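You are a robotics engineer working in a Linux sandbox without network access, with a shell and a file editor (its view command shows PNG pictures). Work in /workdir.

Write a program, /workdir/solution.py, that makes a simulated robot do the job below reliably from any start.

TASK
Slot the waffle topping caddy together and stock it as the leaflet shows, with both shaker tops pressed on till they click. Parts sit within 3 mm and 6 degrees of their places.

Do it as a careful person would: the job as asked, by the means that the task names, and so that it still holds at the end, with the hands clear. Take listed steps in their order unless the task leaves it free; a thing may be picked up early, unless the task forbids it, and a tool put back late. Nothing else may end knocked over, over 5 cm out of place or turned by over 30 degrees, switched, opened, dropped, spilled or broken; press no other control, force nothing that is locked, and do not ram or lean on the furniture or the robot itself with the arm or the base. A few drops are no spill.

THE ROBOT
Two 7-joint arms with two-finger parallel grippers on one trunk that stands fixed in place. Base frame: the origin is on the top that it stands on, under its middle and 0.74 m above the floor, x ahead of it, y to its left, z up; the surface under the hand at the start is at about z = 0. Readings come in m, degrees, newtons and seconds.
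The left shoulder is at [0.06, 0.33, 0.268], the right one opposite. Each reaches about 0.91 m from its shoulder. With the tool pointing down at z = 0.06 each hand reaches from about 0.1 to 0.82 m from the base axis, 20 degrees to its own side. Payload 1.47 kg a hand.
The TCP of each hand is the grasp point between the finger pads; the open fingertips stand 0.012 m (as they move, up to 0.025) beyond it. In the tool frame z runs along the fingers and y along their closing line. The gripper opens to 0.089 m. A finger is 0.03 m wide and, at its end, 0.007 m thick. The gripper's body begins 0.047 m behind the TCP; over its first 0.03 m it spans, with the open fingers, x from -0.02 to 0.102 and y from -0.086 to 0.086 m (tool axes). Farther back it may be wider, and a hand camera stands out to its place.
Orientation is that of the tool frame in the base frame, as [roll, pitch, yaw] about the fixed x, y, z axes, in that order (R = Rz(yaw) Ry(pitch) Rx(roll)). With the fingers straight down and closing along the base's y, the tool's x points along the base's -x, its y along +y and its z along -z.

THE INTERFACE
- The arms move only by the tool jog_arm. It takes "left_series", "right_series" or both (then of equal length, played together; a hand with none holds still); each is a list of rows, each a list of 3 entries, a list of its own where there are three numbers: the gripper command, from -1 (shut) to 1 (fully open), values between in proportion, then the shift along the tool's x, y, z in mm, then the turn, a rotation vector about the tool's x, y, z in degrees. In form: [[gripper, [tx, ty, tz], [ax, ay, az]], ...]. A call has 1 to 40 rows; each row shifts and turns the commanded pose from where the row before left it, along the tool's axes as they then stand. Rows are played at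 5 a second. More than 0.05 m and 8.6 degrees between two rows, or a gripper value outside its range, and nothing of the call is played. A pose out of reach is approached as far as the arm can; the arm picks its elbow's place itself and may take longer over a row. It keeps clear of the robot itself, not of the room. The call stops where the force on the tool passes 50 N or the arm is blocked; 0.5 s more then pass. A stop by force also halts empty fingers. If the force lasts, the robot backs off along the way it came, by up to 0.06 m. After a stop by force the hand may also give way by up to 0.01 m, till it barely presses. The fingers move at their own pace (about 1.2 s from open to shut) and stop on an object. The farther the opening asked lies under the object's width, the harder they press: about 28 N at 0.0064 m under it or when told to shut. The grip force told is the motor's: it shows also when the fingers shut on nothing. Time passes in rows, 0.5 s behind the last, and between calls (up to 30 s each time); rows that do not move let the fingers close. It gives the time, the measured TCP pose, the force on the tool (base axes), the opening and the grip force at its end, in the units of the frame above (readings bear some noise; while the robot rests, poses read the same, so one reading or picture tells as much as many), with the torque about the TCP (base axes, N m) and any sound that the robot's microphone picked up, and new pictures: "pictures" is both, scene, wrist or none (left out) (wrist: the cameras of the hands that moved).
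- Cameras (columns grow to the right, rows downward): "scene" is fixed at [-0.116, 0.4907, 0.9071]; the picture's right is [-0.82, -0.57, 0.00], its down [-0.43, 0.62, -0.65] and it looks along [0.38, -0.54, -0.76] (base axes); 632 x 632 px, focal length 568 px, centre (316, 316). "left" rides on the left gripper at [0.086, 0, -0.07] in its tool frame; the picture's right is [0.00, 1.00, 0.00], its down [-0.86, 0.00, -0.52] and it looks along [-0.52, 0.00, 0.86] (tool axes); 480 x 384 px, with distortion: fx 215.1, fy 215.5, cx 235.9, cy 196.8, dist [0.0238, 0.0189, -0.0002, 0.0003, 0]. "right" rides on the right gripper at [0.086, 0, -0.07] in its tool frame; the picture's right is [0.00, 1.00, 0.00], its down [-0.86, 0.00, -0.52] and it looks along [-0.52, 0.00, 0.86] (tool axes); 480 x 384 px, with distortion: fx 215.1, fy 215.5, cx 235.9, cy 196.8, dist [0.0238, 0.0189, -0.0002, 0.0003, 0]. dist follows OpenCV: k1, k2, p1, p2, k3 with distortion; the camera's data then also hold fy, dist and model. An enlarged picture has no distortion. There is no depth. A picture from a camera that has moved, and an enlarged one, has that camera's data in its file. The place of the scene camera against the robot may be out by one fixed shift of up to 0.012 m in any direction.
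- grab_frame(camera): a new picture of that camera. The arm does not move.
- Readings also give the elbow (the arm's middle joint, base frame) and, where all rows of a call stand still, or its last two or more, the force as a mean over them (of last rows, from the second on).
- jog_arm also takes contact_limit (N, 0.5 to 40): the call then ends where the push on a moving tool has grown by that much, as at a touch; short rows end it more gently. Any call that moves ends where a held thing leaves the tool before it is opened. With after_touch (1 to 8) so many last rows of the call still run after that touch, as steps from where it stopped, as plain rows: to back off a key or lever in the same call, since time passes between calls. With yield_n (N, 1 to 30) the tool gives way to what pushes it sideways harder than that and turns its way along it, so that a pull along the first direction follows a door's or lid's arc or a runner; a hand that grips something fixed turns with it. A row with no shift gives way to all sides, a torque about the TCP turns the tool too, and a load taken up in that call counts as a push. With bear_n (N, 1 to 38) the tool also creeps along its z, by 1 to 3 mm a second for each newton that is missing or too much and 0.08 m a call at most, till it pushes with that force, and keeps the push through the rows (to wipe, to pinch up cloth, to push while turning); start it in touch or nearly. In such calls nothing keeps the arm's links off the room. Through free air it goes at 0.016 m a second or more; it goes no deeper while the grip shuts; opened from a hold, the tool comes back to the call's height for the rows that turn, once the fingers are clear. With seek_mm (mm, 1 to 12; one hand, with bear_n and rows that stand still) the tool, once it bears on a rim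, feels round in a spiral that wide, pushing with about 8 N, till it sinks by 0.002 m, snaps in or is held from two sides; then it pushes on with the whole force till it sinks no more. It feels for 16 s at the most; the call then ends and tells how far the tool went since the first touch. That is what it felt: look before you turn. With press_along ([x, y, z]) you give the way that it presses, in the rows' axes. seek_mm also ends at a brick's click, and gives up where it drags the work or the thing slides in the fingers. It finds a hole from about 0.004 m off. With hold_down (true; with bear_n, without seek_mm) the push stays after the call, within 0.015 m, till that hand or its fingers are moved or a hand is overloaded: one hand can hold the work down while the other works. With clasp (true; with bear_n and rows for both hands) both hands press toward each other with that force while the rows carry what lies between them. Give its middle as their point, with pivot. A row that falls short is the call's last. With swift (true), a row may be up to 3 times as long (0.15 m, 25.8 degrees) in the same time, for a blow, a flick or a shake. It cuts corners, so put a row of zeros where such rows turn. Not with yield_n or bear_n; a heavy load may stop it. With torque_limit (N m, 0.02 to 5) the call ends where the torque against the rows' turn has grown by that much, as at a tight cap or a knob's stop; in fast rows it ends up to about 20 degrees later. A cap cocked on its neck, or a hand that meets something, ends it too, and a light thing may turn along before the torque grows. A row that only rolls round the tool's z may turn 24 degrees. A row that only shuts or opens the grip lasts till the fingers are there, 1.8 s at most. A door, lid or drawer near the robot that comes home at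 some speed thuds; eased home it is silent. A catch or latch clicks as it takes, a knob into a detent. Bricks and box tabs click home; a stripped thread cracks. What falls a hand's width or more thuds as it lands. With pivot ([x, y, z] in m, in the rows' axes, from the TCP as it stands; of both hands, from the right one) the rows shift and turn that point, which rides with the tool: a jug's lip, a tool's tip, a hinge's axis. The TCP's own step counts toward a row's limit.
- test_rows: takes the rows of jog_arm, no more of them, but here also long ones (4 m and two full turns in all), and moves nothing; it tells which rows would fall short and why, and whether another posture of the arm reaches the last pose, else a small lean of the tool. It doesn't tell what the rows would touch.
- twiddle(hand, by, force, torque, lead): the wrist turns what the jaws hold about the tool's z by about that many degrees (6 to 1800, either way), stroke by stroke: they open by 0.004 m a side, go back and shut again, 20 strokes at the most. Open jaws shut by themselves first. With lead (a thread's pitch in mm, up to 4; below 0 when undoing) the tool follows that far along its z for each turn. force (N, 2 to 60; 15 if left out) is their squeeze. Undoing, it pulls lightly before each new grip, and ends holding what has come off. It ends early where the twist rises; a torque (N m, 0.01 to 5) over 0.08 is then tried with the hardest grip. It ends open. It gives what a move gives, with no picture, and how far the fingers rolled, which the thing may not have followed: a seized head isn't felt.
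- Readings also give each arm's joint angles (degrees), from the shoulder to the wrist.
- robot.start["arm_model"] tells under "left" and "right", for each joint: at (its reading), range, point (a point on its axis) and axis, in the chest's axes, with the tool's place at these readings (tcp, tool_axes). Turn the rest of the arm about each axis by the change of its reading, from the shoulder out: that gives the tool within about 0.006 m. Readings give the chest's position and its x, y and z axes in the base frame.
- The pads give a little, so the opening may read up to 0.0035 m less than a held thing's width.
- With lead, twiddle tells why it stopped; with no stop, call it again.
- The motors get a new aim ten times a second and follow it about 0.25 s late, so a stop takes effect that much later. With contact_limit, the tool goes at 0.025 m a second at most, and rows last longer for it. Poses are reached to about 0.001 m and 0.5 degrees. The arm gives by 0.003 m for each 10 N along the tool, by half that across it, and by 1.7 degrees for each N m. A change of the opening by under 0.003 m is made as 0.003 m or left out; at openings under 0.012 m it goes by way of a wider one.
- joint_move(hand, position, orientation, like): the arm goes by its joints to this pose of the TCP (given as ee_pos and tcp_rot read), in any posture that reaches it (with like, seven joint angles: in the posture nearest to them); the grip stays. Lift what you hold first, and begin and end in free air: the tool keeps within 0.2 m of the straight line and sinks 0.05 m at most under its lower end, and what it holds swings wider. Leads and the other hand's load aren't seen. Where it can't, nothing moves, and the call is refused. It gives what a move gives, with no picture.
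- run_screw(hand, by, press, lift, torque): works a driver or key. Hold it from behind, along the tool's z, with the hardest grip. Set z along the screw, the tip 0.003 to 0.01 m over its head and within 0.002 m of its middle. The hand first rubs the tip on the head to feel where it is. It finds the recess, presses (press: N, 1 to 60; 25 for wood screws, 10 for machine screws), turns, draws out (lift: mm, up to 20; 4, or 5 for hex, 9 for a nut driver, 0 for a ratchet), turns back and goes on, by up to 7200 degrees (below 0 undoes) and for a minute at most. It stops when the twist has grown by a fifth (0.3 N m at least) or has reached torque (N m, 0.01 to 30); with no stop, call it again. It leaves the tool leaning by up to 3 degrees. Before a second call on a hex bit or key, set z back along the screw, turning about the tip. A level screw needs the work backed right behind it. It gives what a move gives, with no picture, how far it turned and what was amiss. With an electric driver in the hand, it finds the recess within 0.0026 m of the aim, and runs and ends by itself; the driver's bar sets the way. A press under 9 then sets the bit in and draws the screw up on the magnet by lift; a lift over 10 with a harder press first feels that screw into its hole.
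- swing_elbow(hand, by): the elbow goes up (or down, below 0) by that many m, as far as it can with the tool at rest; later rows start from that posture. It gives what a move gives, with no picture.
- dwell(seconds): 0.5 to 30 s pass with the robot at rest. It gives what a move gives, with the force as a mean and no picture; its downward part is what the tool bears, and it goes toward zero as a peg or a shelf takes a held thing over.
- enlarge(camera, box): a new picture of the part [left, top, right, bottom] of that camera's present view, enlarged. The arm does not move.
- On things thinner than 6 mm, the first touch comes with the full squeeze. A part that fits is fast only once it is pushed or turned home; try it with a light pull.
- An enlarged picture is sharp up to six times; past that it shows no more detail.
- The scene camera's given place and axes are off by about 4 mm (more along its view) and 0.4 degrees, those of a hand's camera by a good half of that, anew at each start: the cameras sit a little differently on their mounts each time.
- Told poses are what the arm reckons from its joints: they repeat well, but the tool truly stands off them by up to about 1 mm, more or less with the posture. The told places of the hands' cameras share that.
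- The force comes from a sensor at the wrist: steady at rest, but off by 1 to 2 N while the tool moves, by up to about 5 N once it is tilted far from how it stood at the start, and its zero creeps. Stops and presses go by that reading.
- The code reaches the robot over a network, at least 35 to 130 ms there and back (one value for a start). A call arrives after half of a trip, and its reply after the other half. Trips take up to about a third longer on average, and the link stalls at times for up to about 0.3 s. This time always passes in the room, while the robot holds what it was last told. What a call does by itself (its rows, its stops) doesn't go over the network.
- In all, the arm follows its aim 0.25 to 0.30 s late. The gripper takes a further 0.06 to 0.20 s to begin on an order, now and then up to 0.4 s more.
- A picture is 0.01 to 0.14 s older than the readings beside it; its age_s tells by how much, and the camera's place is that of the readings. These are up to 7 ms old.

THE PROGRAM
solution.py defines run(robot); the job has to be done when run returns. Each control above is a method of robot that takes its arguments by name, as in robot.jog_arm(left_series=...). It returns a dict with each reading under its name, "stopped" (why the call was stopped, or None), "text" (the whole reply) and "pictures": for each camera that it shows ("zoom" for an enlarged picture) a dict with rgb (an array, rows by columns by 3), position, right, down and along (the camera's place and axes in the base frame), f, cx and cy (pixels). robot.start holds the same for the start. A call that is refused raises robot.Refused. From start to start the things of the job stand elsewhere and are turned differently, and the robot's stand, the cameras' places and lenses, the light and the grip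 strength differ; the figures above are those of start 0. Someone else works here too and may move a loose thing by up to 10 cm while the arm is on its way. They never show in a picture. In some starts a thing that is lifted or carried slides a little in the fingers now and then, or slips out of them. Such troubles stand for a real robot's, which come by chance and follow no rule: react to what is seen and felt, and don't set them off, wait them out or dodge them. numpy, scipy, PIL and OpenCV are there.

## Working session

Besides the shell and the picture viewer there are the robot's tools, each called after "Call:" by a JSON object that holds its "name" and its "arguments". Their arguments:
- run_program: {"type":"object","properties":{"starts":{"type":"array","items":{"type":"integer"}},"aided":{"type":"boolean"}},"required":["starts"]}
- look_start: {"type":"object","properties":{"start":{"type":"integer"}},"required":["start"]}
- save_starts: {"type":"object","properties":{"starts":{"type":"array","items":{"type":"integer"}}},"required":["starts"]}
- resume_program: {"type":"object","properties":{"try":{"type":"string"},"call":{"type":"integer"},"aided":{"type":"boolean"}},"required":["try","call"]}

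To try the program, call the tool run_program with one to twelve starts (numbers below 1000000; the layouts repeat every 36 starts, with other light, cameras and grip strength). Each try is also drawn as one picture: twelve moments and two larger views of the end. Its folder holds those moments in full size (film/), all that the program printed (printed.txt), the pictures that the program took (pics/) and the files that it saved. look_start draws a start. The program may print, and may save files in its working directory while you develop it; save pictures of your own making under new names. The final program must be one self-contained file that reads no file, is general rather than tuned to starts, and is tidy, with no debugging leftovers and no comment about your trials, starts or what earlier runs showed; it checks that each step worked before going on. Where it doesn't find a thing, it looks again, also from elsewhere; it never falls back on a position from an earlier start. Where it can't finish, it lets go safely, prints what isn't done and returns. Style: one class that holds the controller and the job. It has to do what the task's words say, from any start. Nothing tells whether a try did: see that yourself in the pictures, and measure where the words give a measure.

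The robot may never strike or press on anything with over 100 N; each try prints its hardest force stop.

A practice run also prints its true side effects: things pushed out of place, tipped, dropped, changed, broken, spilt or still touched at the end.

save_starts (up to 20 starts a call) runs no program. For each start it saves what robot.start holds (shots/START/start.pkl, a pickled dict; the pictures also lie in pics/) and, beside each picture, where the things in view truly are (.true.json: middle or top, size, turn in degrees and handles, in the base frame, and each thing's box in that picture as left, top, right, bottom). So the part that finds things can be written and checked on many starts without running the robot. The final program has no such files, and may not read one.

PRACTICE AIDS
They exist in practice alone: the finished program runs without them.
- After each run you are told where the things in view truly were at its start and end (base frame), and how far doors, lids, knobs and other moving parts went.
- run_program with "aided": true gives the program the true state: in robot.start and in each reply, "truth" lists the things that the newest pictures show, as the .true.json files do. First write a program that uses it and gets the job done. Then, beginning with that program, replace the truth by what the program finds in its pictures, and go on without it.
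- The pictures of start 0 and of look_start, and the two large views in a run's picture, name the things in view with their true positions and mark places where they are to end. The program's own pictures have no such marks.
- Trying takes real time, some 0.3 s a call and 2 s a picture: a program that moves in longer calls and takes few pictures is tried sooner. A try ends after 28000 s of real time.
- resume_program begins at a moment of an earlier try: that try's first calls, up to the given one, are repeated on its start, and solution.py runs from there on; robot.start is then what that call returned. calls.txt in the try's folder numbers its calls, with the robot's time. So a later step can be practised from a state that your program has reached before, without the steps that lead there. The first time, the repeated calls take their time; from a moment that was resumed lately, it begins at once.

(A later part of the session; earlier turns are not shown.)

```bash
cd /workdir; cat src/30_see.py
```

```text
    # ------------------------------------------------------------------ seeing

    @staticmethod
    def camera_pose(picture):
        pose = frame(*1000 * np.array(picture["position"]))
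        pose[:3, :3] = Rotation.from_matrix(np.array([picture[axis] for axis in ("right", "down", "along")]).T).as_matrix()
        return pose

    def look(self, hand, points=None):
        """An undistorted picture from a hand's camera, enlarged as far as keeps the given points in it."""
        lens = self.robot.start["pictures"][hand]
        size = np.array(lens["rgb"].shape[1::-1])
        low, high = np.zeros(2), size
        if points is not None:
            seen = carried(inverse(self.tool(hand) @ self.mount[hand]), points)
            pixels = np.clip(lens["f"] * seen[:, :2] / np.maximum(seen[:, 2:], 1) + (lens["cx"], lens["cy"]), 0, size)
            half = size / 2 * np.clip(np.max(np.ptp(pixels, axis=0) / size), 1 / 6, 1)
            middle = np.clip((pixels.min(0) + pixels.max(0)) / 2, half, size - half)
            low, high = middle - half, middle + half
        picture = self.robot.enlarge(camera=hand, box=[int(round(v)) for v in (*low, *high)])["pictures"]["zoom"]
        return self.view(hand, picture)

    def view(self, hand, picture):
        told = self.camera_pose(picture)
        return SimpleNamespace(hand=hand, rgb=np.asarray(picture["rgb"], np.float32), told=told, tool=told @ inverse(self.mount[hand]),
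                               gap=self.gap(hand), f=picture["f"], centre=np.array([picture["cx"], picture["cy"]]) - 0.5)

    def camera(self, view):
        return view.told @ self.mount_error[view.hand]

    @staticmethod
    def pixels(view, seen):
        """Where points of the camera's frame lie in a view."""
        return view.f * seen[..., :2] / np.maximum(seen[..., 2:], 1) + view.centre

    @staticmethod
    def sample(image, pixels):
        pixels = pixels.astype(np.float32)
        return cv2.remap(image, pixels[..., 0], pixels[..., 1], cv2.INTER_LINEAR, borderMode=cv2.BORDER_REPLICATE)

    def glares(self, hand):
        """Whether a camera shows the grey table so bright that pale things lose their colour and half of their edges."""
        return self.table_colour[hand].max() > np.log(215)

    def likeness(self, hand, rgb, colour, faint=False):
        """How well pixels match a colour, or a faint shade of it, from 0 to 1; colours are taken against the table's."""
        logs = np.log(rgb + 4) - self.table_colour[hand]
        light, chroma = logs[..., 1], logs[..., ::2] - logs[..., 1:2]
        saturation = norm(chroma, axis=-1)
        if colour == "table":
            return ramp(saturation, 0.11, 0.06) * ramp(light, -0.8, -0.55) * ramp(light, 0.36, 0.24)
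        if colour == "white":
            return ramp(norm(chroma - (0.035, -0.055), axis=-1), 0.11, 0.07) * ramp(light, 0.1, 0.32)
        if colour == "cream":
            return ramp(norm(chroma - (0.04, -0.08), axis=-1), 0.07, 0.04) * ramp(light, -0.1, 0.15)
        hue, tolerance, least, most = COLOURS[colour]
        if faint:
            tolerance, least = 1.3 * tolerance, 0.17
        off = np.abs(wrapped(np.degrees(np.arctan2(chroma[..., 1], chroma[..., 0])) - hue))
        return ramp(off, 1.3 * tolerance, 0.8 * tolerance) * ramp(saturation, 0.7 * least, 1.1 * least) * ramp(saturation, 1.1 * most, 0.9 * most)

    @staticmethod
    @lru_cache
    def edges(kind):
        """Points along the edges of a thing, each with its direction and the normals of the two faces that meet there."""
        if kind in PLATES:
            thickness, half = PLATES[kind]
            outline = [(-x, z) for x, z in half] + half[::-1]
            rings = np.array([[(x, y, z) for x, z in outline] for y in (-thickness / 2, thickness / 2)], float)
        else:
            angles = np.radians(np.arange(0, 360, 8))
            rings = np.array([np.c_[r * np.cos(angles), r * np.sin(angles), 0 * angles + z] for r, z in PROFILES[kind]])
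        following = np.roll(rings, -1, axis=1)
        cap = np.broadcast_to(rings[-1].mean(0) - rings[0].mean(0), rings[:1].shape)
        faces = np.concatenate([-cap, np.cross(following - rings, np.roll(rings, -1, axis=0) - rings)[:-1], cap])
        faces /= norm(faces, axis=-1, keepdims=True)
        sides = faces[1:-1]
        lines = np.concatenate([np.stack([following, rings, faces[:-1], faces[1:]], 2).reshape(-1, 4, 3),
                                np.stack([rings[:-1], rings[1:], np.roll(sides, 1, axis=1), sides], 2).reshape(-1, 4, 3)])
        if kind == "base":
            corners = np.array([(x * INNER_X, y * INNER_Y, RIM) for x, y in ((1, 1), (-1, 1), (-1, -1), (1, -1))])
            inner = [(b, a, (0, 0, 1), np.cross((0, 0, 1), b - a) / norm(b - a)) for a, b in zip(corners, np.roll(corners, -1, 0))]
            lines = np.concatenate([lines, inner])
        found = []
        for start, end, one, other in lines:
            length = norm(end - start)
            count = max(int(length / (1.2 if length < 20 and kind in PLATES else 3)), 1) * bool(start[0] or end[0])
            found += [(start + (end - start) * (i + 0.5) / count, (end - start) / length, one, other) for i in range(count)]
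        return np.array(found)

    @staticmethod
    @lru_cache
    def section(kind):
        """A map, four cells to the mm, of the half outline of a thing."""
        half = PLATES[kind][1] if kind in PLATES else PROFILES[kind]
        corners = np.rint(4 * (np.array([(0, half[0][1]), *half, (0, half[-1][1])]) + (0, 1))).astype(np.int32)
        return cv2.erode(cv2.fillPoly(np.zeros((560, 560), np.uint8), [corners], 1), np.ones((3, 3))) > 0

    def within(self, kind, points):
        """Which points of a thing's own frame lie inside it."""
        x, y, z = np.moveaxis(points, -1, 0)
        cells = np.clip(np.rint(4 * np.array([z + 1, np.abs(x) if kind in PLATES else np.hypot(x, y)])), 0, 559).astype(int)
        return self.section(kind)[tuple(cells)] & (kind in ROUND or np.abs(y) < PLATES[kind][0] / 2 - 0.3)

    def hidden(self, view, thing, pose, points):
        """Which points of a thing are hidden in a view by the gripper, by other things or by the thing itself."""
        eye = carried(inverse(pose), self.camera(view)[:3, 3])
        rays = points[:, None] + np.linspace(0.1, 1, 30)[:, None] ** 2 * (eye - points)[:, None]
        x, y, z = np.moveaxis(carried(inverse(view.tool) @ pose, rays), -1, 0)
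        outward = np.abs(y) - view.gap / 2
        ends = tip_reach(view.gap) + 3 - 36 * (outward > 15) - 0.6 * np.maximum(outward - 15, 0)
        covered = (np.abs(x) < 18) & (outward > -1.5) & (z < ends) | (x < 40) & (z < -42)
        covered |= (carried(pose, rays)[..., 2] < height_of("rest")) & (thing.colour == "wood" and not fallen(pose))
        prisms = self.prisms((thing.name, "rest"), near=(carried(pose, (0, 0, 0)), 350))
        beside, above = self.separation(carried(pose, rays).reshape(-1, 3), prisms)
        covered |= (np.maximum(beside, above) < -0.5).any(1).reshape(x.shape)
        return (covered | self.within(thing.kind, rays) & (thing.kind != "base")).any(1)

    def measure(self, view, thing, pose, reach):
        """Finds the edges of the picture that lie within reach of a thing's edges, square to them."""
        camera = self.camera(view)
        points, along, one, other = self.edges(thing.kind).transpose(1, 0, 2)
        sight = carried(inverse(pose), camera[:3, 3]) - points
        front = np.stack([np.sum(sight * one, 1), np.sum(sight * other, 1)]) > 0
        bend = np.sum(one * other, 1, keepdims=True)
        inner = (thing.kind == "base") & np.all(np.abs(points[:, :2]) < (99, 63), 1)
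        outline = (front[0] != front[1]) | inner
        crease = front.all(0) & (bend[:, 0] < 0.9) & (thing.kind != "base")
        to_camera = inverse(camera) @ pose
        at = self.pixels(view, carried(to_camera, points))
        keep = (outline | crease) & (np.sum(np.cross(one, other) * along, 1) > 0)
        keep &= np.all((at > 4) & (at < np.array(view.rgb.shape[1::-1]) - 5), 1)
        keep[keep] = ~self.hidden(view, thing, pose, points[keep])
        if keep.sum() < 8:
            return None
        inward = np.where(front[0, :, None], bend * one - other, bend * other - one)[keep]
        points, at, outline = points[keep], at[keep], outline[keep]
        tangent = self.pixels(view, carried(to_camera, points + along[keep])) - at
        length = norm(tangent, axis=1, keepdims=True)
        tangent /= length + 1e-9
        normal = tangent[:, ::-1] * (1, -1)
        normal *= -np.sign(np.sum(normal * (self.pixels(view, carried(to_camera, points + inward)) - at), 1, keepdims=True))
        scale = view.f / np.median(carried(to_camera, points)[:, 2])
        steps = np.arange(-int(reach * scale) - 6, int(reach * scale) + 7)
        smooth = cv2.GaussianBlur(view.rgb ** 2, (0, 0), 0.7)
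        line = at[:, None] + steps[:, None] * normal[:, None]
        linear = np.mean([self.sample(smooth, line + side * tangent[:, None]) for side in (-2, -1, 0, 1, 2)], 0)
        profile = np.sqrt(linear)
        slope = norm(np.roll(linear, -1, 1) - np.roll(linear, 1, 1), axis=2)
        before, after = np.roll(slope, 1, 1), np.roll(slope, -1, 1)
        contrast = 75 * slope / ((profile.mean(2) + 5) * (profile.mean(2) + 50))
        strength = contrast ** 2 / (contrast ** 2 + 60) * (slope >= before) * (slope > after)
        strength[:, :3] = strength[:, -3:] = 0
        if thing.colour in COLOURS:
            glare, light = ramp(profile[..., 0], 244, 252), np.log(profile.mean(2) + 4)
            like = np.maximum(self.likeness(view.hand, profile, thing.colour, faint=True), glare * (thing.colour == "wood"))
            darker = ramp(np.roll(light, 3, 1) - np.roll(light, -3, 1), 0.05, 0.3)
            gate = np.roll(like, 2, 1) * np.where(outline[:, None], np.maximum(1 - np.roll(like, -3, 1), darker), 0.7)
            strength *= np.maximum(gate, 0.6 * (thing.kind in ROUND))
        offset = steps + np.clip((after - before) / (2 * (2 * slope - before - after) + 1e-6), -0.5, 0.5)
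        return SimpleNamespace(view=view, points=points, at=at, normal=normal, scale=scale, steps=steps, offset=offset,
                               strength=strength, weight=ramp(length[:, 0] / scale, 0, 0.6))

    def match(self, views, thing, placing, spread, search=True):
        """Fits a thing's edges to views.

        placing(values) gives the thing's pose and the error of the camera's mount; spread tells how far each
        value may be from zero. Returns the values and the share of the edges that was found.
        """
        spread, values, quality = np.array(spread, float), np.zeros(len(spread)), 0.0

        def moved(m, trial):
            pose, error = placing(trial)
            return np.sum((self.pixels(m.view, carried(inverse(m.view.told @ error) @ pose, m.points)) - m.at) * m.normal, 1)

        for window in ((None, 1.5, 0.7, 0.4) if search else (3.0, 3.0, 1.5, 0.7, 0.4)):
            reach = 2 * spread.max() if window is None else 3 * window
            measured = [m for m in (self.measure(view, thing, placing(values)[0], reach) for view in views) if m]
            if not measured:
                return values, 0.0
            rates = [np.stack([moved(m, values + step) - moved(m, values) for step in np.eye(len(values)) / 10], 1) * 10 for m in measured]
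            if window is None:
                values = self.best_on_grid(measured, rates, spread)
                continue
            change = np.zeros(len(values))
            for _ in range(5):
                normal, pull, found = np.diag(3 / spread ** 2), -3 * (values / spread ** 2), []
                for m, rate in zip(measured, rates):
                    sigma = max(window * m.scale, 0.9)
                    miss = m.offset - (moved(m, values) + rate @ change)[:, None]
                    support = m.strength * np.exp(-(miss / sigma) ** 2 / 2)
                    best = np.arange(len(miss)), support.argmax(1)
                    weight = m.weight * support[best] / sigma ** 2
                    normal += rate.T @ (rate * weight[:, None])
                    pull += rate.T @ (weight * (miss[best] + rate @ change))
                    found.append(np.c_[support[best] * m.weight, m.weight])
                change = np.linalg.solve(normal, pull)
            values = values + change
            quality = np.divide(*np.vstack(found).sum(0))
        return values, quality

    @staticmethod
    def best_on_grid(measured, rates, spread):
        """The values within their spread at which the most edges are met."""
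        travel = np.sqrt(np.mean(np.vstack([rate / m.scale for m, rate in zip(measured, rates)]) ** 2, 0))
        axes = [np.linspace(-s, s, 2 * min(int(s * t / 0.7) + 1, 10) + 1) for s, t in zip(spread, travel)]
        grid = np.stack(np.meshgrid(*axes), -1).reshape(-1, len(spread))
        score = np.zeros(len(grid))
        for m, rate in zip(measured, rates):
            width = 2 * int(0.7 * m.scale) + 1
            near = cv2.GaussianBlur(cv2.dilate(m.strength, np.ones((1, width))), (2 * width + 1, 1), 0) * m.weight[:, None]
            index = np.clip(np.rint(grid @ rate.T).astype(int) - m.steps[0], 0, len(m.steps) - 1)
            score += near[np.arange(len(near)), index].sum(1)
        return grid[np.argmax(score * (1 - 0.03 * np.sum((grid / spread) ** 2, 1)))]

    def match_holes(self, view, thing, placing, spread):
        """Fits the ring of holes in a shaker top to a view, as match does with edges."""
        spread = np.array(spread, float)

        def on_face(values, pixels):
            camera = inverse(placing(values)[0] @ frame(z=height_of(thing.kind) + HOLE_RISE)) @ self.camera(view)
            rays = np.c_[(pixels - view.centre) / view.f, np.ones(len(pixels))] @ camera[:3, :3].T
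            return camera[:2, 3] - rays[:, :2] * camera[2, 3] / rays[:, 2:]

        size = view.f / norm(carried(placing(0 * spread)[0], (0, 0, height_of(thing.kind))) - view.told[:3, 3])
        light = np.log(view.rgb.mean(2) + 4)
        spots = cv2.GaussianBlur(light, (0, 0), 1.4 * size) - cv2.GaussianBlur(light, (0, 0), 0.5 * size)
        rows, columns = np.nonzero((spots > 0.05) & (spots == cv2.dilate(spots, np.ones((2 * int(1.2 * size) + 1,) * 2))))
        dy, dx = np.gradient(spots)
        bends = np.c_[np.gradient(dx, axis=1)[rows, columns], np.gradient(dy, axis=0)[rows, columns]]
        pixels = np.c_[columns, rows] - np.clip(np.c_[dx[rows, columns], dy[rows, columns]] / np.minimum(bends, -1e-6), -1, 1)
        pixels = pixels[(bends.max(1) < 0.2 * bends.min(1)) & (norm(on_face(0 * spread, pixels), axis=1) < 2 * spread.max() + 12)]
        if len(pixels) < 7:
            return 0 * spread, 0.0
        places = on_face(0 * spread, pixels)
        middles = box_points(*[(-2 * spread.max(), 2 * spread.max())] * 2, (0, 0), 0.5)[::2, :2]
        misses = np.abs(norm(places - middles[:, None], axis=2) - HOLE_RING)
        ring = pixels[misses[np.exp(-misses ** 2).sum(1).argmax()] < 1.3]
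        if len(ring) < 7:
            return 0 * spread, 0.0

        def residuals(values):
            holes = on_face(values, ring) @ (1, 1j)
            phase = np.mean(np.exp(12j * np.angle(holes)))
            return np.r_[np.abs(holes) - HOLE_RING, np.angle(np.exp(12j * np.angle(holes)) / phase) * HOLE_RING / 12, 0.05 * values / spread]

        values = least_squares(lambda v: np.r_[residuals(v)[:len(ring)], 0.05 * v / spread], 0 * spread, loss="soft_l1", f_scale=0.2).x
        fit = least_squares(residuals, values, loss="cauchy", f_scale=0.15)
        count = np.sum(np.hypot(*fit.fun[:2 * len(ring)].reshape(2, -1)) < 0.5)
        return fit.x, count / 12 * (count >= 7)

    def refine(self, views, thing, spread, pivot):
        """A thing's pose from views and how well it fits; spread gives its play along and about the axes of a pivot."""
        free = np.flatnonzero(spread)

        def placing(values):
            return pivot @ nudge(values @ np.eye(6)[free]) @ inverse(pivot) @ thing.pose, self.mount_error[views[0].hand]

        by_holes = thing.kind == "top" or thing.kind == "capped" and not self.load[views[0].hand]
        if by_holes and len(views) == 1 and not fallen(thing.pose):
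            values, quality = self.match_holes(views[0], thing, placing, np.array(spread)[free])
        else:
            values, quality = self.match(views, thing, placing, np.array(spread)[free], search=len(free) < 6)
        return placing(values)[0], quality * (1 + self.glares(views[0].hand))

    def look_at(self, hand, thing, margin=12):
        """A picture that is filled by a thing and a margin round it."""
        length, width = np.max([(abs(x) + a + r, abs(y) + b + r) for x, y, a, b, r, _ in PRISMS[thing.kind]], 0) + margin
        return self.look(hand, carried(thing.pose, box_points((-length, length), (-width, width), (0, height_of(thing.kind)), 999)))

    def locate(self, hand, thing, shift=10.0, spin=4.0):
        """Brings the pose of a thing that may have been shifted up to date, and tells whether the thing was there."""
        spread = (shift, shift, 7 * (hand not in self.calibrated), 0, 0, spin * (thing.kind not in ROUND or fallen(thing.pose)))
        pivot = frame(*middle_of(thing.kind, thing.pose), bearing(thing.pose[:, int(thing.kind in ROUND)]))
        pose, quality = self.refine([self.look_at(hand, thing, shift + 6)], thing, spread, pivot)
        if quality < GOOD_FIT[thing.kind] * (0.7 if fallen(pose) else 1):
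            return False
        self.note(thing, at_height(pose, thing.pose[2, 3]))
        return True

    def see_load(self, hand):
        """The pose in which a hand's camera sees its load, which may have slid and tipped in the fingers, or None."""
        thing = self.load[hand]
        view, pivot = self.look_at(hand, thing), thing.pose @ frame(z=GRIPS[thing.kind][2])
        best, least = None, GOOD_FIT[thing.kind]
        for sag, slide, pitch, odds in ((0, 6, 2, 1), (0, 12, 12, 0.76), (16, 10, 20, 0.72)):
            spread = (slide, 1, slide + 2, 0, pitch, 0.5 * (thing.kind not in ROUND))
            pose, quality = self.refine([view], posed(thing, shifted(thing.pose, z=-sag)), spread, pivot)
            if odds * quality >= least:
                best, least = pose, odds * quality
        return best

    def foot_hidden(self, thing):
        """Whether a thing is a container between the caddy's walls."""
        return thing.name in STOCK and self.in_caddy(thing.pose)

    def gauge(self, hand, play=np.inf):
        """Notes by how much a thing that has just been gripped looks displaced for being squeezed, within some play of what is known."""
        thing = self.load[hand]
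        seen = self.see_load(hand) if thing.kind in ROUND else None
        if seen is not None and norm((seen - thing.pose @ thing.distortion)[:3, 3]) < play:
            thing.distortion = inverse(thing.pose) @ seen

    def measure_grasp(self, hand):
        """How the hand holds its load just now: the tool's pose in the frame of the thing."""
        thing, pose = self.load[hand], self.see_load(hand)
        thing.pose = shifted(thing.pose, z=-20) if pose is None else pose @ inverse(thing.distortion)
        grasp = inverse(thing.pose) @ self.tool(hand)
        if pose is None or norm(rotation_vector(inverse(grasp) @ thing.held.grasp)) > 14:
            raise RuntimeError(f"the {thing.name} sits askew in the {hand} hand")
        return grasp

    def calibrate(self, hand):
        """Finds how a hand's camera truly sits, from views of the base from many sides and heights."""
        base = self.things["base"]
        azimuth, _, _ = self.polar(hand, base.pose)
        over = frame(*base.pose[:2, 3], 250, azimuth)
        poses = [over @ frame(yaw=twist) @ pointing_down(0) for twist in (-120, -60, 0, 60, 120)]
        poses += [at_height(pose, 130) for pose in poses[::-1]]
        poses = [pose for pose in poses if self.strain(hand, pose) < 6
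                 and self.clearance(carried(pose, self.hand_points(20)), self.prisms()) > 20]
        if len(poses) < 3:
            return
        self.use(hand)
        self.overlook(hand, base.pose)
        self.opening[hand], views = 20, []
        for pose in poses:
            way = self.way_to(hand, pose)
            if self.reaches(hand, way):
                self.go(hand, way)
                if not views and not self.locate(hand, base):
                    self.search(base)
                    return
                views.append(self.look_at(hand, base))

        def placing(values):
            return base.pose @ frame(*values[:2], 0, values[2]), self.mount_error[hand] @ nudge(values[3:])

        for _ in range(3 * (len(views) >= 3)):
            values, quality = self.match(views, base, placing, (5, 5, 2, 3, 3, 3, 0.3, 0.3, 0.3), search=False)
            base.pose, self.mount_error[hand] = placing(values)
        if len(views) >= 3 and quality >= GOOD_FIT["base"]:
            self.calibrated.append(hand)
        else:
            self.mount_error[hand] = np.eye(4)
```

```bash
cd /workdir; cat src/00_head.py
```

```text
"""Slots the waffle topping caddy together and stocks it as its leaflet shows.

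Lengths are in mm, angles in degrees and poses are 4x4 matrices in the robot's base frame.
A thing's own frame lies in the middle of its foot, with x along its length and z up.
"""
from contextlib import suppress
from functools import lru_cache
from itertools import compress, product
from types import SimpleNamespace

import cv2
import numpy as np
from scipy.optimize import least_squares
from scipy.sparse import csr_matrix
from scipy.sparse.csgraph import dijkstra
from scipy.spatial.transform import Rotation

HANDS = ("left", "right")
MIRROR = {"left": -1, "right": 1}
FULL_GAP, DRAG_GAP = 89.0, 22.0
FLIGHT_HEIGHT = 400.0
WRIST = (0, 0, -247)
# How far the arm gives across the tool for each newton.
ARM_GIVE = 0.15

# Room that a thing takes up, as upright prisms: x, y, half length, half width, rounding, height.
PRISMS = {
    "base": [(0, 62.5, 102.5, 4, 0, 48), (0, -62.5, 102.5, 4, 0, 48), (98.5, 0, 4, 66, 0, 48), (-98.5, 0, 4, 66, 0, 48)],
    "rest": [(0, 0, 80, 77, 0, 21)],
    "divider": [(0, 0, 62, 3, 0, 46)],
    "board": [(0, 0, 98, 4, 0, 58), (0, 0, 84, 4, 0, 72), (0, 0, 70, 4, 0, 86), (0, 0, 56, 4, 0, 134)],
    "sign": [(0, 0, 40, 8.5, 0, 44)],
    "bottle": [(0, 0, 0, 0, 24, 92), (0, 0, 0, 0, 16, 111), (0, 0, 0, 0, 6, 130)],
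    "jar": [(0, 0, 0, 0, 24, 72), (0, 0, 0, 0, 22, 87)],
    "shaker": [(0, 0, 0, 0, 24, 74), (0, 0, 0, 0, 19, 86)],
    "top": [(0, 0, 0, 0, 23.3, 17)],
    "capped": [(0, 0, 0, 0, 24, 92)],
    "leaflet": [(0, 7.4 * i, 215, 102 - 7.4 * i, 0, 26.5 * (i + 1)) for i in range(10)],
    "post": [(-33, 0, 102, 30, 0, 80), (10, 0, 0, 0, 48, 80)],
    "arm": [(0, 0, 0, 0, 63, 15), (0, 0, 0, 0, 48, 150)],
}
# How a thing is held: its width, the opening on the way to it, the fingertips' height over its foot.
GRIPS = {
    "divider": (6, 20, 30), "board": (8, 32, 113), "sign": (17, 41, 22),
    "bottle": (48, 68, 67), "jar": (48, 68, 53), "shaker": (48, 68, 56), "capped": (48, 68, 56), "top": (46.6, 66, 3),
}
# How fallen things are held: their kinds, the width, the opening on the way there, how far the fingertips pass the grip's
# middle, the tool's leans, and the grips, each as x and z of its middle and its turn against an upright grip.
SIDE_LEANS = (-45, -55, -65, -75, -85, -105, -155, -165, 70, 90, 110)
SIDE_GRIPS = [
    (["divider"], 57.3, 59.7, 0.5, [-83], [(x, 43.5, (0, 0, 90)) for x in (33.35, -33.35)]),
    (["divider"], 46, 56, 2.2, [0], [(x, 23, (roll, 0, 0)) for x in (0, 48, -48) for roll in (90, -90)]),
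    (["divider"], 6, 20, 16, [0], [(0, 0, (180, 0, 0))]),
    (["board"], 19, 31, 3.2, [0], [(0, 124.5, (roll, 0, 0)) for roll in (90, -90)]),
    (["sign"], 80, 89, 2.5, [-71, -150], [(0, 26, (0, 0, 90))]),
    (["sign"], 44, 56, 6.5, [0], [(0, 22, (roll, 0, 0)) for roll in (90, -90)]),
    (["bottle"], 48, 60, 8, SIDE_LEANS, [(0, z, (0, 0, 0)) for z in (28, 48, 68)]),
    (["jar", "shaker", "capped"], 48, 60, 8, SIDE_LEANS, [(0, z, (0, 0, 0)) for z in (24, 40, 56)]),
    (["top"], 46.6, 60, 8, [-140, 180, 160], [(0, -2, (0, 0, 0))]),
]
# How far over its seat the foot of a part is when it can first touch the caddy.
ENTRY = {"divider": 40, "board": 46, "sign": 14, "bottle": 46, "jar": 46, "shaker": 46, "capped": 46, "top": 11}
ROUND = ("bottle", "jar", "shaker", "capped", "top")
# Where the foot of a part is tried, one after the other, when it doesn't go in.
TAPS = [(0, 0), (0, 0), (0.8, 0), (-0.8, 0), (0, 0.7), (0, -0.7), (0.8, 0.8), (-0.8, -0.8), (0.8, -0.8), (-0.8, 0.8),
        (1.6, 0), (-1.6, 0), (0, 1.4), (0, -1.4)]
# The survey of the table: bearing and distance from the shoulder, and the tool's lean.
SURVEY = {
    "left": [(20, 360, -14), (-15, 450, -20), (-45, 360, -14), (-75, 300, -5)],
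    "right": [(78, 300, -5), (50, 360, -14), (30, 450, -20), (0, 330, -8), (-15, 450, -20), (-50, 450, -20), (-90, 360, -14), (-140, 330, -8)],
}
# The same for looking across the table, in place of the other hand; the bearing is given towards that hand.
SURVEY_ACROSS = [(20, 600, -45), (38, 620, -55), (56, 620, -55), (68, 480, -55)]
# From where a place is viewed all round, in a frame whose x points away from the shoulder.
VIEWPOINTS = [(-40, 170), (130, 110), (0, 0), (130, -110), (-40, -170)]

# Hue, its tolerance and the least and most saturation of each colour, in log chroma.
COLOURS = {
    "brown": (-35, 17, 0.33, 9), "wood": (-58, 22, 0.17, 0.58), "green": (-145, 35, 0.18, 9), "blue": (101, 25, 0.25, 9),
    "pink": (20, 13, 0.3, 9), "red": (0, 10, 0.6, 9), "orange": (-55, 11, 0.6, 9),
}
# Half outlines: of the plates, after their thickness, as x and z, and of the round things as radius and z.
PLATES = {
    "base": (133.7, [(102.85, 0), (102.85, 48)]),
    "divider": (6.0, [(62, 0), (62, 46), (6.2, 46), (4.7, 43.7), (4.7, 23)]),
    "board": (8.0, [(28.8, 0), (28.8, 23), (36.2, 23), (36.2, 0), (98, 0), (98, 48), (56, 90), (56, 128), (50, 134),
                    (0, 134), (0, 115), (39, 115), (39, 93)]),
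    "sign": (17.0, [(40, 0), (40, 44)]),
    "leaflet": (1.0, [(210, 0), (210, 304)]),
}
PROFILES = {
    "shaker": [(24, 0), (24, 75), (18.8, 75), (18.8, 84), (17.6, 85.8)],
    "capped": [(24, 0), (24, 75), (23.3, 75.3), (23.3, 86.2), (20.9, 90)],
    "jar": [(24, 0), (24, 70.6), (23.7, 71.3), (22, 73), (22, 85), (21.2, 87)],
    "bottle": [(24, 0), (24, 86), (15.8, 98), (15.8, 111)],
    "top": [(19.4, 14), (19.4, 0), (23.3, 0), (23.3, 13.5), (20.5, 17)],
}
# The heights between which a thing is white or bears white letters.
WHITE_BANDS = {"bottle": [(55, 79), (97, 130)], "jar": [(46, 66)], "shaker": [(48, 68)], "capped": [(48, 68)], "sign": [(33, 40)]}
# The holes of a shaker top: the radius of their ring and how far they show over its height.
HOLE_RING, HOLE_RISE = 9.1, 0.6
# The share of its edges or holes that has to be found for a thing to count as seen.
GOOD_FIT = {"base": 0.5, "divider": 0.5, "board": 0.42, "sign": 0.3, **dict.fromkeys(ROUND, 0.3), "shaker": 0.35}
# How well edges and colours from all round have to fit for a search to end at once, and for it to succeed at all.
SURE_FIT, FAIR_FIT = 0.26, 0.14
# Level layers by which things are found from afar, given as their prisms are.
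PATTERNS = {
    "base": PRISMS["base"] + [(0, 0, 95, 59, 0, 8)],
    "board": [(0, 0, 96, 4, 0, 48), (0, 0, 56, 4, 0, 92), (0, 0, 52, 4, 0, 133)],
    "divider": [(0, 0, 62, 3, 0, 26), (0, 0, 62, 3, 0, 46)],
    "sign": [(0, 0, 40, 8.5, 0, 4), (0, 0, 40, 8.5, 0, 42)],
    "bottle": [(0, 0, 0, 0, 24, 5), (0, 0, 0, 0, 24, 85), (0, 0, 0, 0, 15, 110)],
    "jar": [(0, 0, 0, 0, 24, 5), (0, 0, 0, 0, 22, 85)],
    "shaker": [(0, 0, 0, 0, 24, 74), (0, 0, 0, 0, 19, 86)],
    "capped": [(0, 0, 0, 0, 22, 87)],
    "top": [(0, 0, 0, 0, 22, 12)],
    "leaflet": [(0, 0, 210, 96.5, 0, 0)],
}
MAP_STEP, WAY_STEP = 4.0, 10.0
WORK_AREA = ((-150, -1000), (820, 720))

# The caddy in the frame of its base, whose y points from the labelled front to the back.
FLOOR, RIM, REST_FLOOR = 8.0, 48.0, 5.0
INNER_X, INNER_Y = 94.8, 58.8
GROOVE_X, CELL_X, CELL_Y = 32.5, 65.0, 31.3
TOP_SEAT, SIGN_SEAT = 75.0, 120.0
# The stock, the back row first: kind, colour, column and row. A row's middle goes in while there is room beside it.
STOCK = {
    "blueberry jar": ("jar", "blue", 0, 1), "strawberry bottle": ("bottle", "red", -1, 1), "caramel bottle": ("bottle", "orange", 1, 1),
    "sprinkles jar": ("jar", "pink", 0, -1), "sugar shaker": ("shaker", "white", -1, -1), "cinnamon shaker": ("shaker", "brown", 1, -1),
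}
TOPS = {"first shaker top": "sugar shaker", "second shaker top": "cinnamon shaker"}
DIVIDERS = {"first divider": -1, "second divider": 1}
STEPS = [*DIVIDERS, "board", *STOCK, *TOPS, "sign"]


def frame(x=0.0, y=0.0, z=0.0, yaw=0.0):
    """The upright pose at a place."""
    pose = turn(0, 0, yaw)
    pose[:3, 3] = x, y, z
    return pose


def turn(*vector):
    """The pose that only turns, by a rotation vector."""
    pose = np.eye(4)
    pose[:3, :3] = Rotation.from_rotvec(vector, degrees=True).as_matrix()
    return pose


def pointing_down(lean):
    """The tool's attitude with its x ahead and its body leaning towards its camera."""
    return turn(180, 0, 0) @ turn(0, -lean, 0)


def shifted(pose, x=0.0, y=0.0, z=0.0):
    """The pose moved along the base's axes."""
    return frame(x, y, z) @ pose


def at_height(pose, z):
    return shifted(pose, z=z - pose[2, 3])


def carried(pose, points):
    """Points of a frame, given in the frame that its pose is given in."""
    return np.asarray(points, float) @ pose[:3, :3].T + pose[:3, 3]


def rotation_vector(pose):
    return Rotation.from_matrix(pose[:3, :3]).as_rotvec(degrees=True)


def bearing(vector):
    return np.degrees(np.arctan2(vector[1], vector[0]))


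def wrapped(angle, period=360):
    return (angle + period / 2) % period - period / 2


def box_points(x, y, z, spacing):
    """A lattice that fills a box, given by its ranges."""
    axes = [np.linspace(a, b, int(abs(b - a) / spacing) + 2) for a, b in (x, y, z)]
    return np.stack(np.meshgrid(*axes), -1).reshape(-1, 3)


def edged_box(x, y, z):
    """Points that fill a box, and lie so close along its edges that no plate fits between them."""
    fine = box_points(x, y, z, 6)
    on_faces = np.sum((fine == fine.min(0)) | (fine == fine.max(0)), 1)
    return np.vstack([box_points(x, y, z, 26), fine[on_faces == 2]])


def map_places(shape, area):
    """The points of the table for which the cells of a map stand."""
    return np.dstack([*np.indices(shape)[::-1] * MAP_STEP + np.reshape(area[0], (2, 1, 1)), np.zeros(shape)])


def tip_reach(gap):
    """How far the fingertips stand beyond the TCP: they swing on links."""
    return 12 + np.sqrt(55 ** 2 - (gap / 2 - 9) ** 2) - 42


def ramp(value, zero, one):
    return np.clip((value - zero) / (one - zero), 0, 1)


def nudge(change):
    """The pose for a small shift and turn, given as six numbers."""
    return frame(*change[:3]) @ turn(*change[3:])


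def apart(one, other):
    """The level distance between two poses."""
    return norm(one[:2, 3] - other[:2, 3])


def slant(pose):
    """The angle between a pose's z and straight up."""
    return np.degrees(np.arccos(np.clip(pose[2, 2], -1, 1)))


def fallen(pose):
    return slant(pose) > 10


def lies_low(tool):
    return slant(tool) < 130


def tilt_of(pose):
    """What is left of a tool pose without its place and the bearing of its x."""
    return turn(*rotation_vector(frame(yaw=-bearing(pose[:, 0])) @ pose))


def tilt_between(start, end, part):
    return tilt_of(start) @ turn(*part * rotation_vector(inverse(tilt_of(start)) @ tilt_of(end)))


def cheapest_path(costs, start, end):
    """The cells along the cheapest path through a stack of cost maps, whose last map adjoins the first."""
    costs[:, [0, -1]] = costs[:, :, [0, -1]] = 1e6
    index = np.arange(costs.size).reshape(costs.shape)
    steps = [(1, 0, 0), (0, 1, 0), (0, 0, 1), (0, 1, 1), (0, 1, -1)]
    weights = np.ravel([(costs + np.roll(costs, step, (0, 1, 2))) * norm(np.multiply(step, (3, 1, 1))) for step in steps])
    links = np.tile(index.ravel(), len(steps)), np.ravel([np.roll(index, step, (0, 1, 2)) for step in steps])
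    first, last = np.ravel_multi_index(np.transpose([start, end]), costs.shape, mode="wrap")
    _, onward = dijkstra(csr_matrix((weights, links)), directed=False, indices=last, return_predecessors=True)
    path = [first]
    while path[-1] != last:
        path.append(onward[path[-1]])
    return np.transpose(np.unravel_index(path, costs.shape))


def subdivided(way, stride):
    """The poses of a way with more between them, so that no step is longer than stride or turns by over a fifth of it."""
    poses = way[:1]
    for one, other in zip(way, way[1:]):
        shift, spin = other[:3, 3] - one[:3, 3], rotation_vector(inverse(one) @ other)
        count = int(max(norm(shift), 5 * norm(spin)) / stride) + 1
        poses += [shifted(one, *shift * part / count) @ turn(*spin * part / count) for part in range(1, count + 1)]
    return poses


def height_of(kind):
    return PRISMS[kind][-1][-1]


def middle_of(kind, pose):
    return carried(pose, (0, 0, height_of(kind) / 2))


def posed(thing, pose):
    """A stand-in for a thing at another pose."""
    return SimpleNamespace(**{**vars(thing), "pose": pose})


def levelled(kind, pose):
    """A thing's pose turned about its middle until it stands or lies level."""
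    up = max([*pose[:3, :3].T, *-pose[:3, :3].T], key=lambda axis: axis[2])
    pivot = frame(*middle_of(kind, pose), bearing(up))
    return pivot @ turn(0, -np.degrees(np.arccos(min(up[2], 1))), 0) @ inverse(pivot) @ pose


def centred(kind, pose):
    """A thing's pose shifted over the table until its middle lies over the origin."""
    return shifted(pose, *-middle_of(kind, pose)[:2])


inverse = np.linalg.inv
norm = np.linalg.norm


class CaddyJob:
    """Controls both arms and does the job with them."""

    def __init__(self, robot):
        self.robot = robot
        self.reading = robot.start
        chest = np.array(robot.start["chest position"])
        self.shoulder = {hand: 1000 * (chest + robot.start["arm_model"][hand]["point"][0]) for hand in HANDS}
        self.aim = {hand: self.tool(hand) for hand in HANDS}
        self.opening = {hand: FULL_GAP for hand in HANDS}
        self.load = {hand: None for hand in HANDS}
        self.mount = {hand: inverse(self.tool(hand)) @ self.camera_pose(robot.start["pictures"][hand]) for hand in HANDS}
        self.mount_error = {hand: np.eye(4) for hand in HANDS}
        self.table_colour = {}
        self.calibrated = []
        self.hand = HANDS[0]
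        self.bare_table = None
        self.rest_play = 40.0
        self.things = {}
        self.add("post", "post", frame())
        for hand in HANDS:
            self.add(hand + " arm", "arm", frame(*self.shoulder[hand][:2]), "white")

    def add(self, name, kind, pose, colour=None):
        self.things[name] = SimpleNamespace(name=name, kind=kind, pose=pose, colour=colour, placed=False, lost=False, jolted=False,
                                            tried=[], distortion=np.eye(4))
        return self.things[name]

    def note(self, thing, pose):
        """Keeps a thing's new pose; the base takes along what has been put into it."""
        for part in self.things.values():
            if part.placed and thing.kind == "base":
                part.pose = pose @ inverse(thing.pose) @ part.pose
                part.jolted |= apart(pose, thing.pose) > 6
        thing.pose = pose
```

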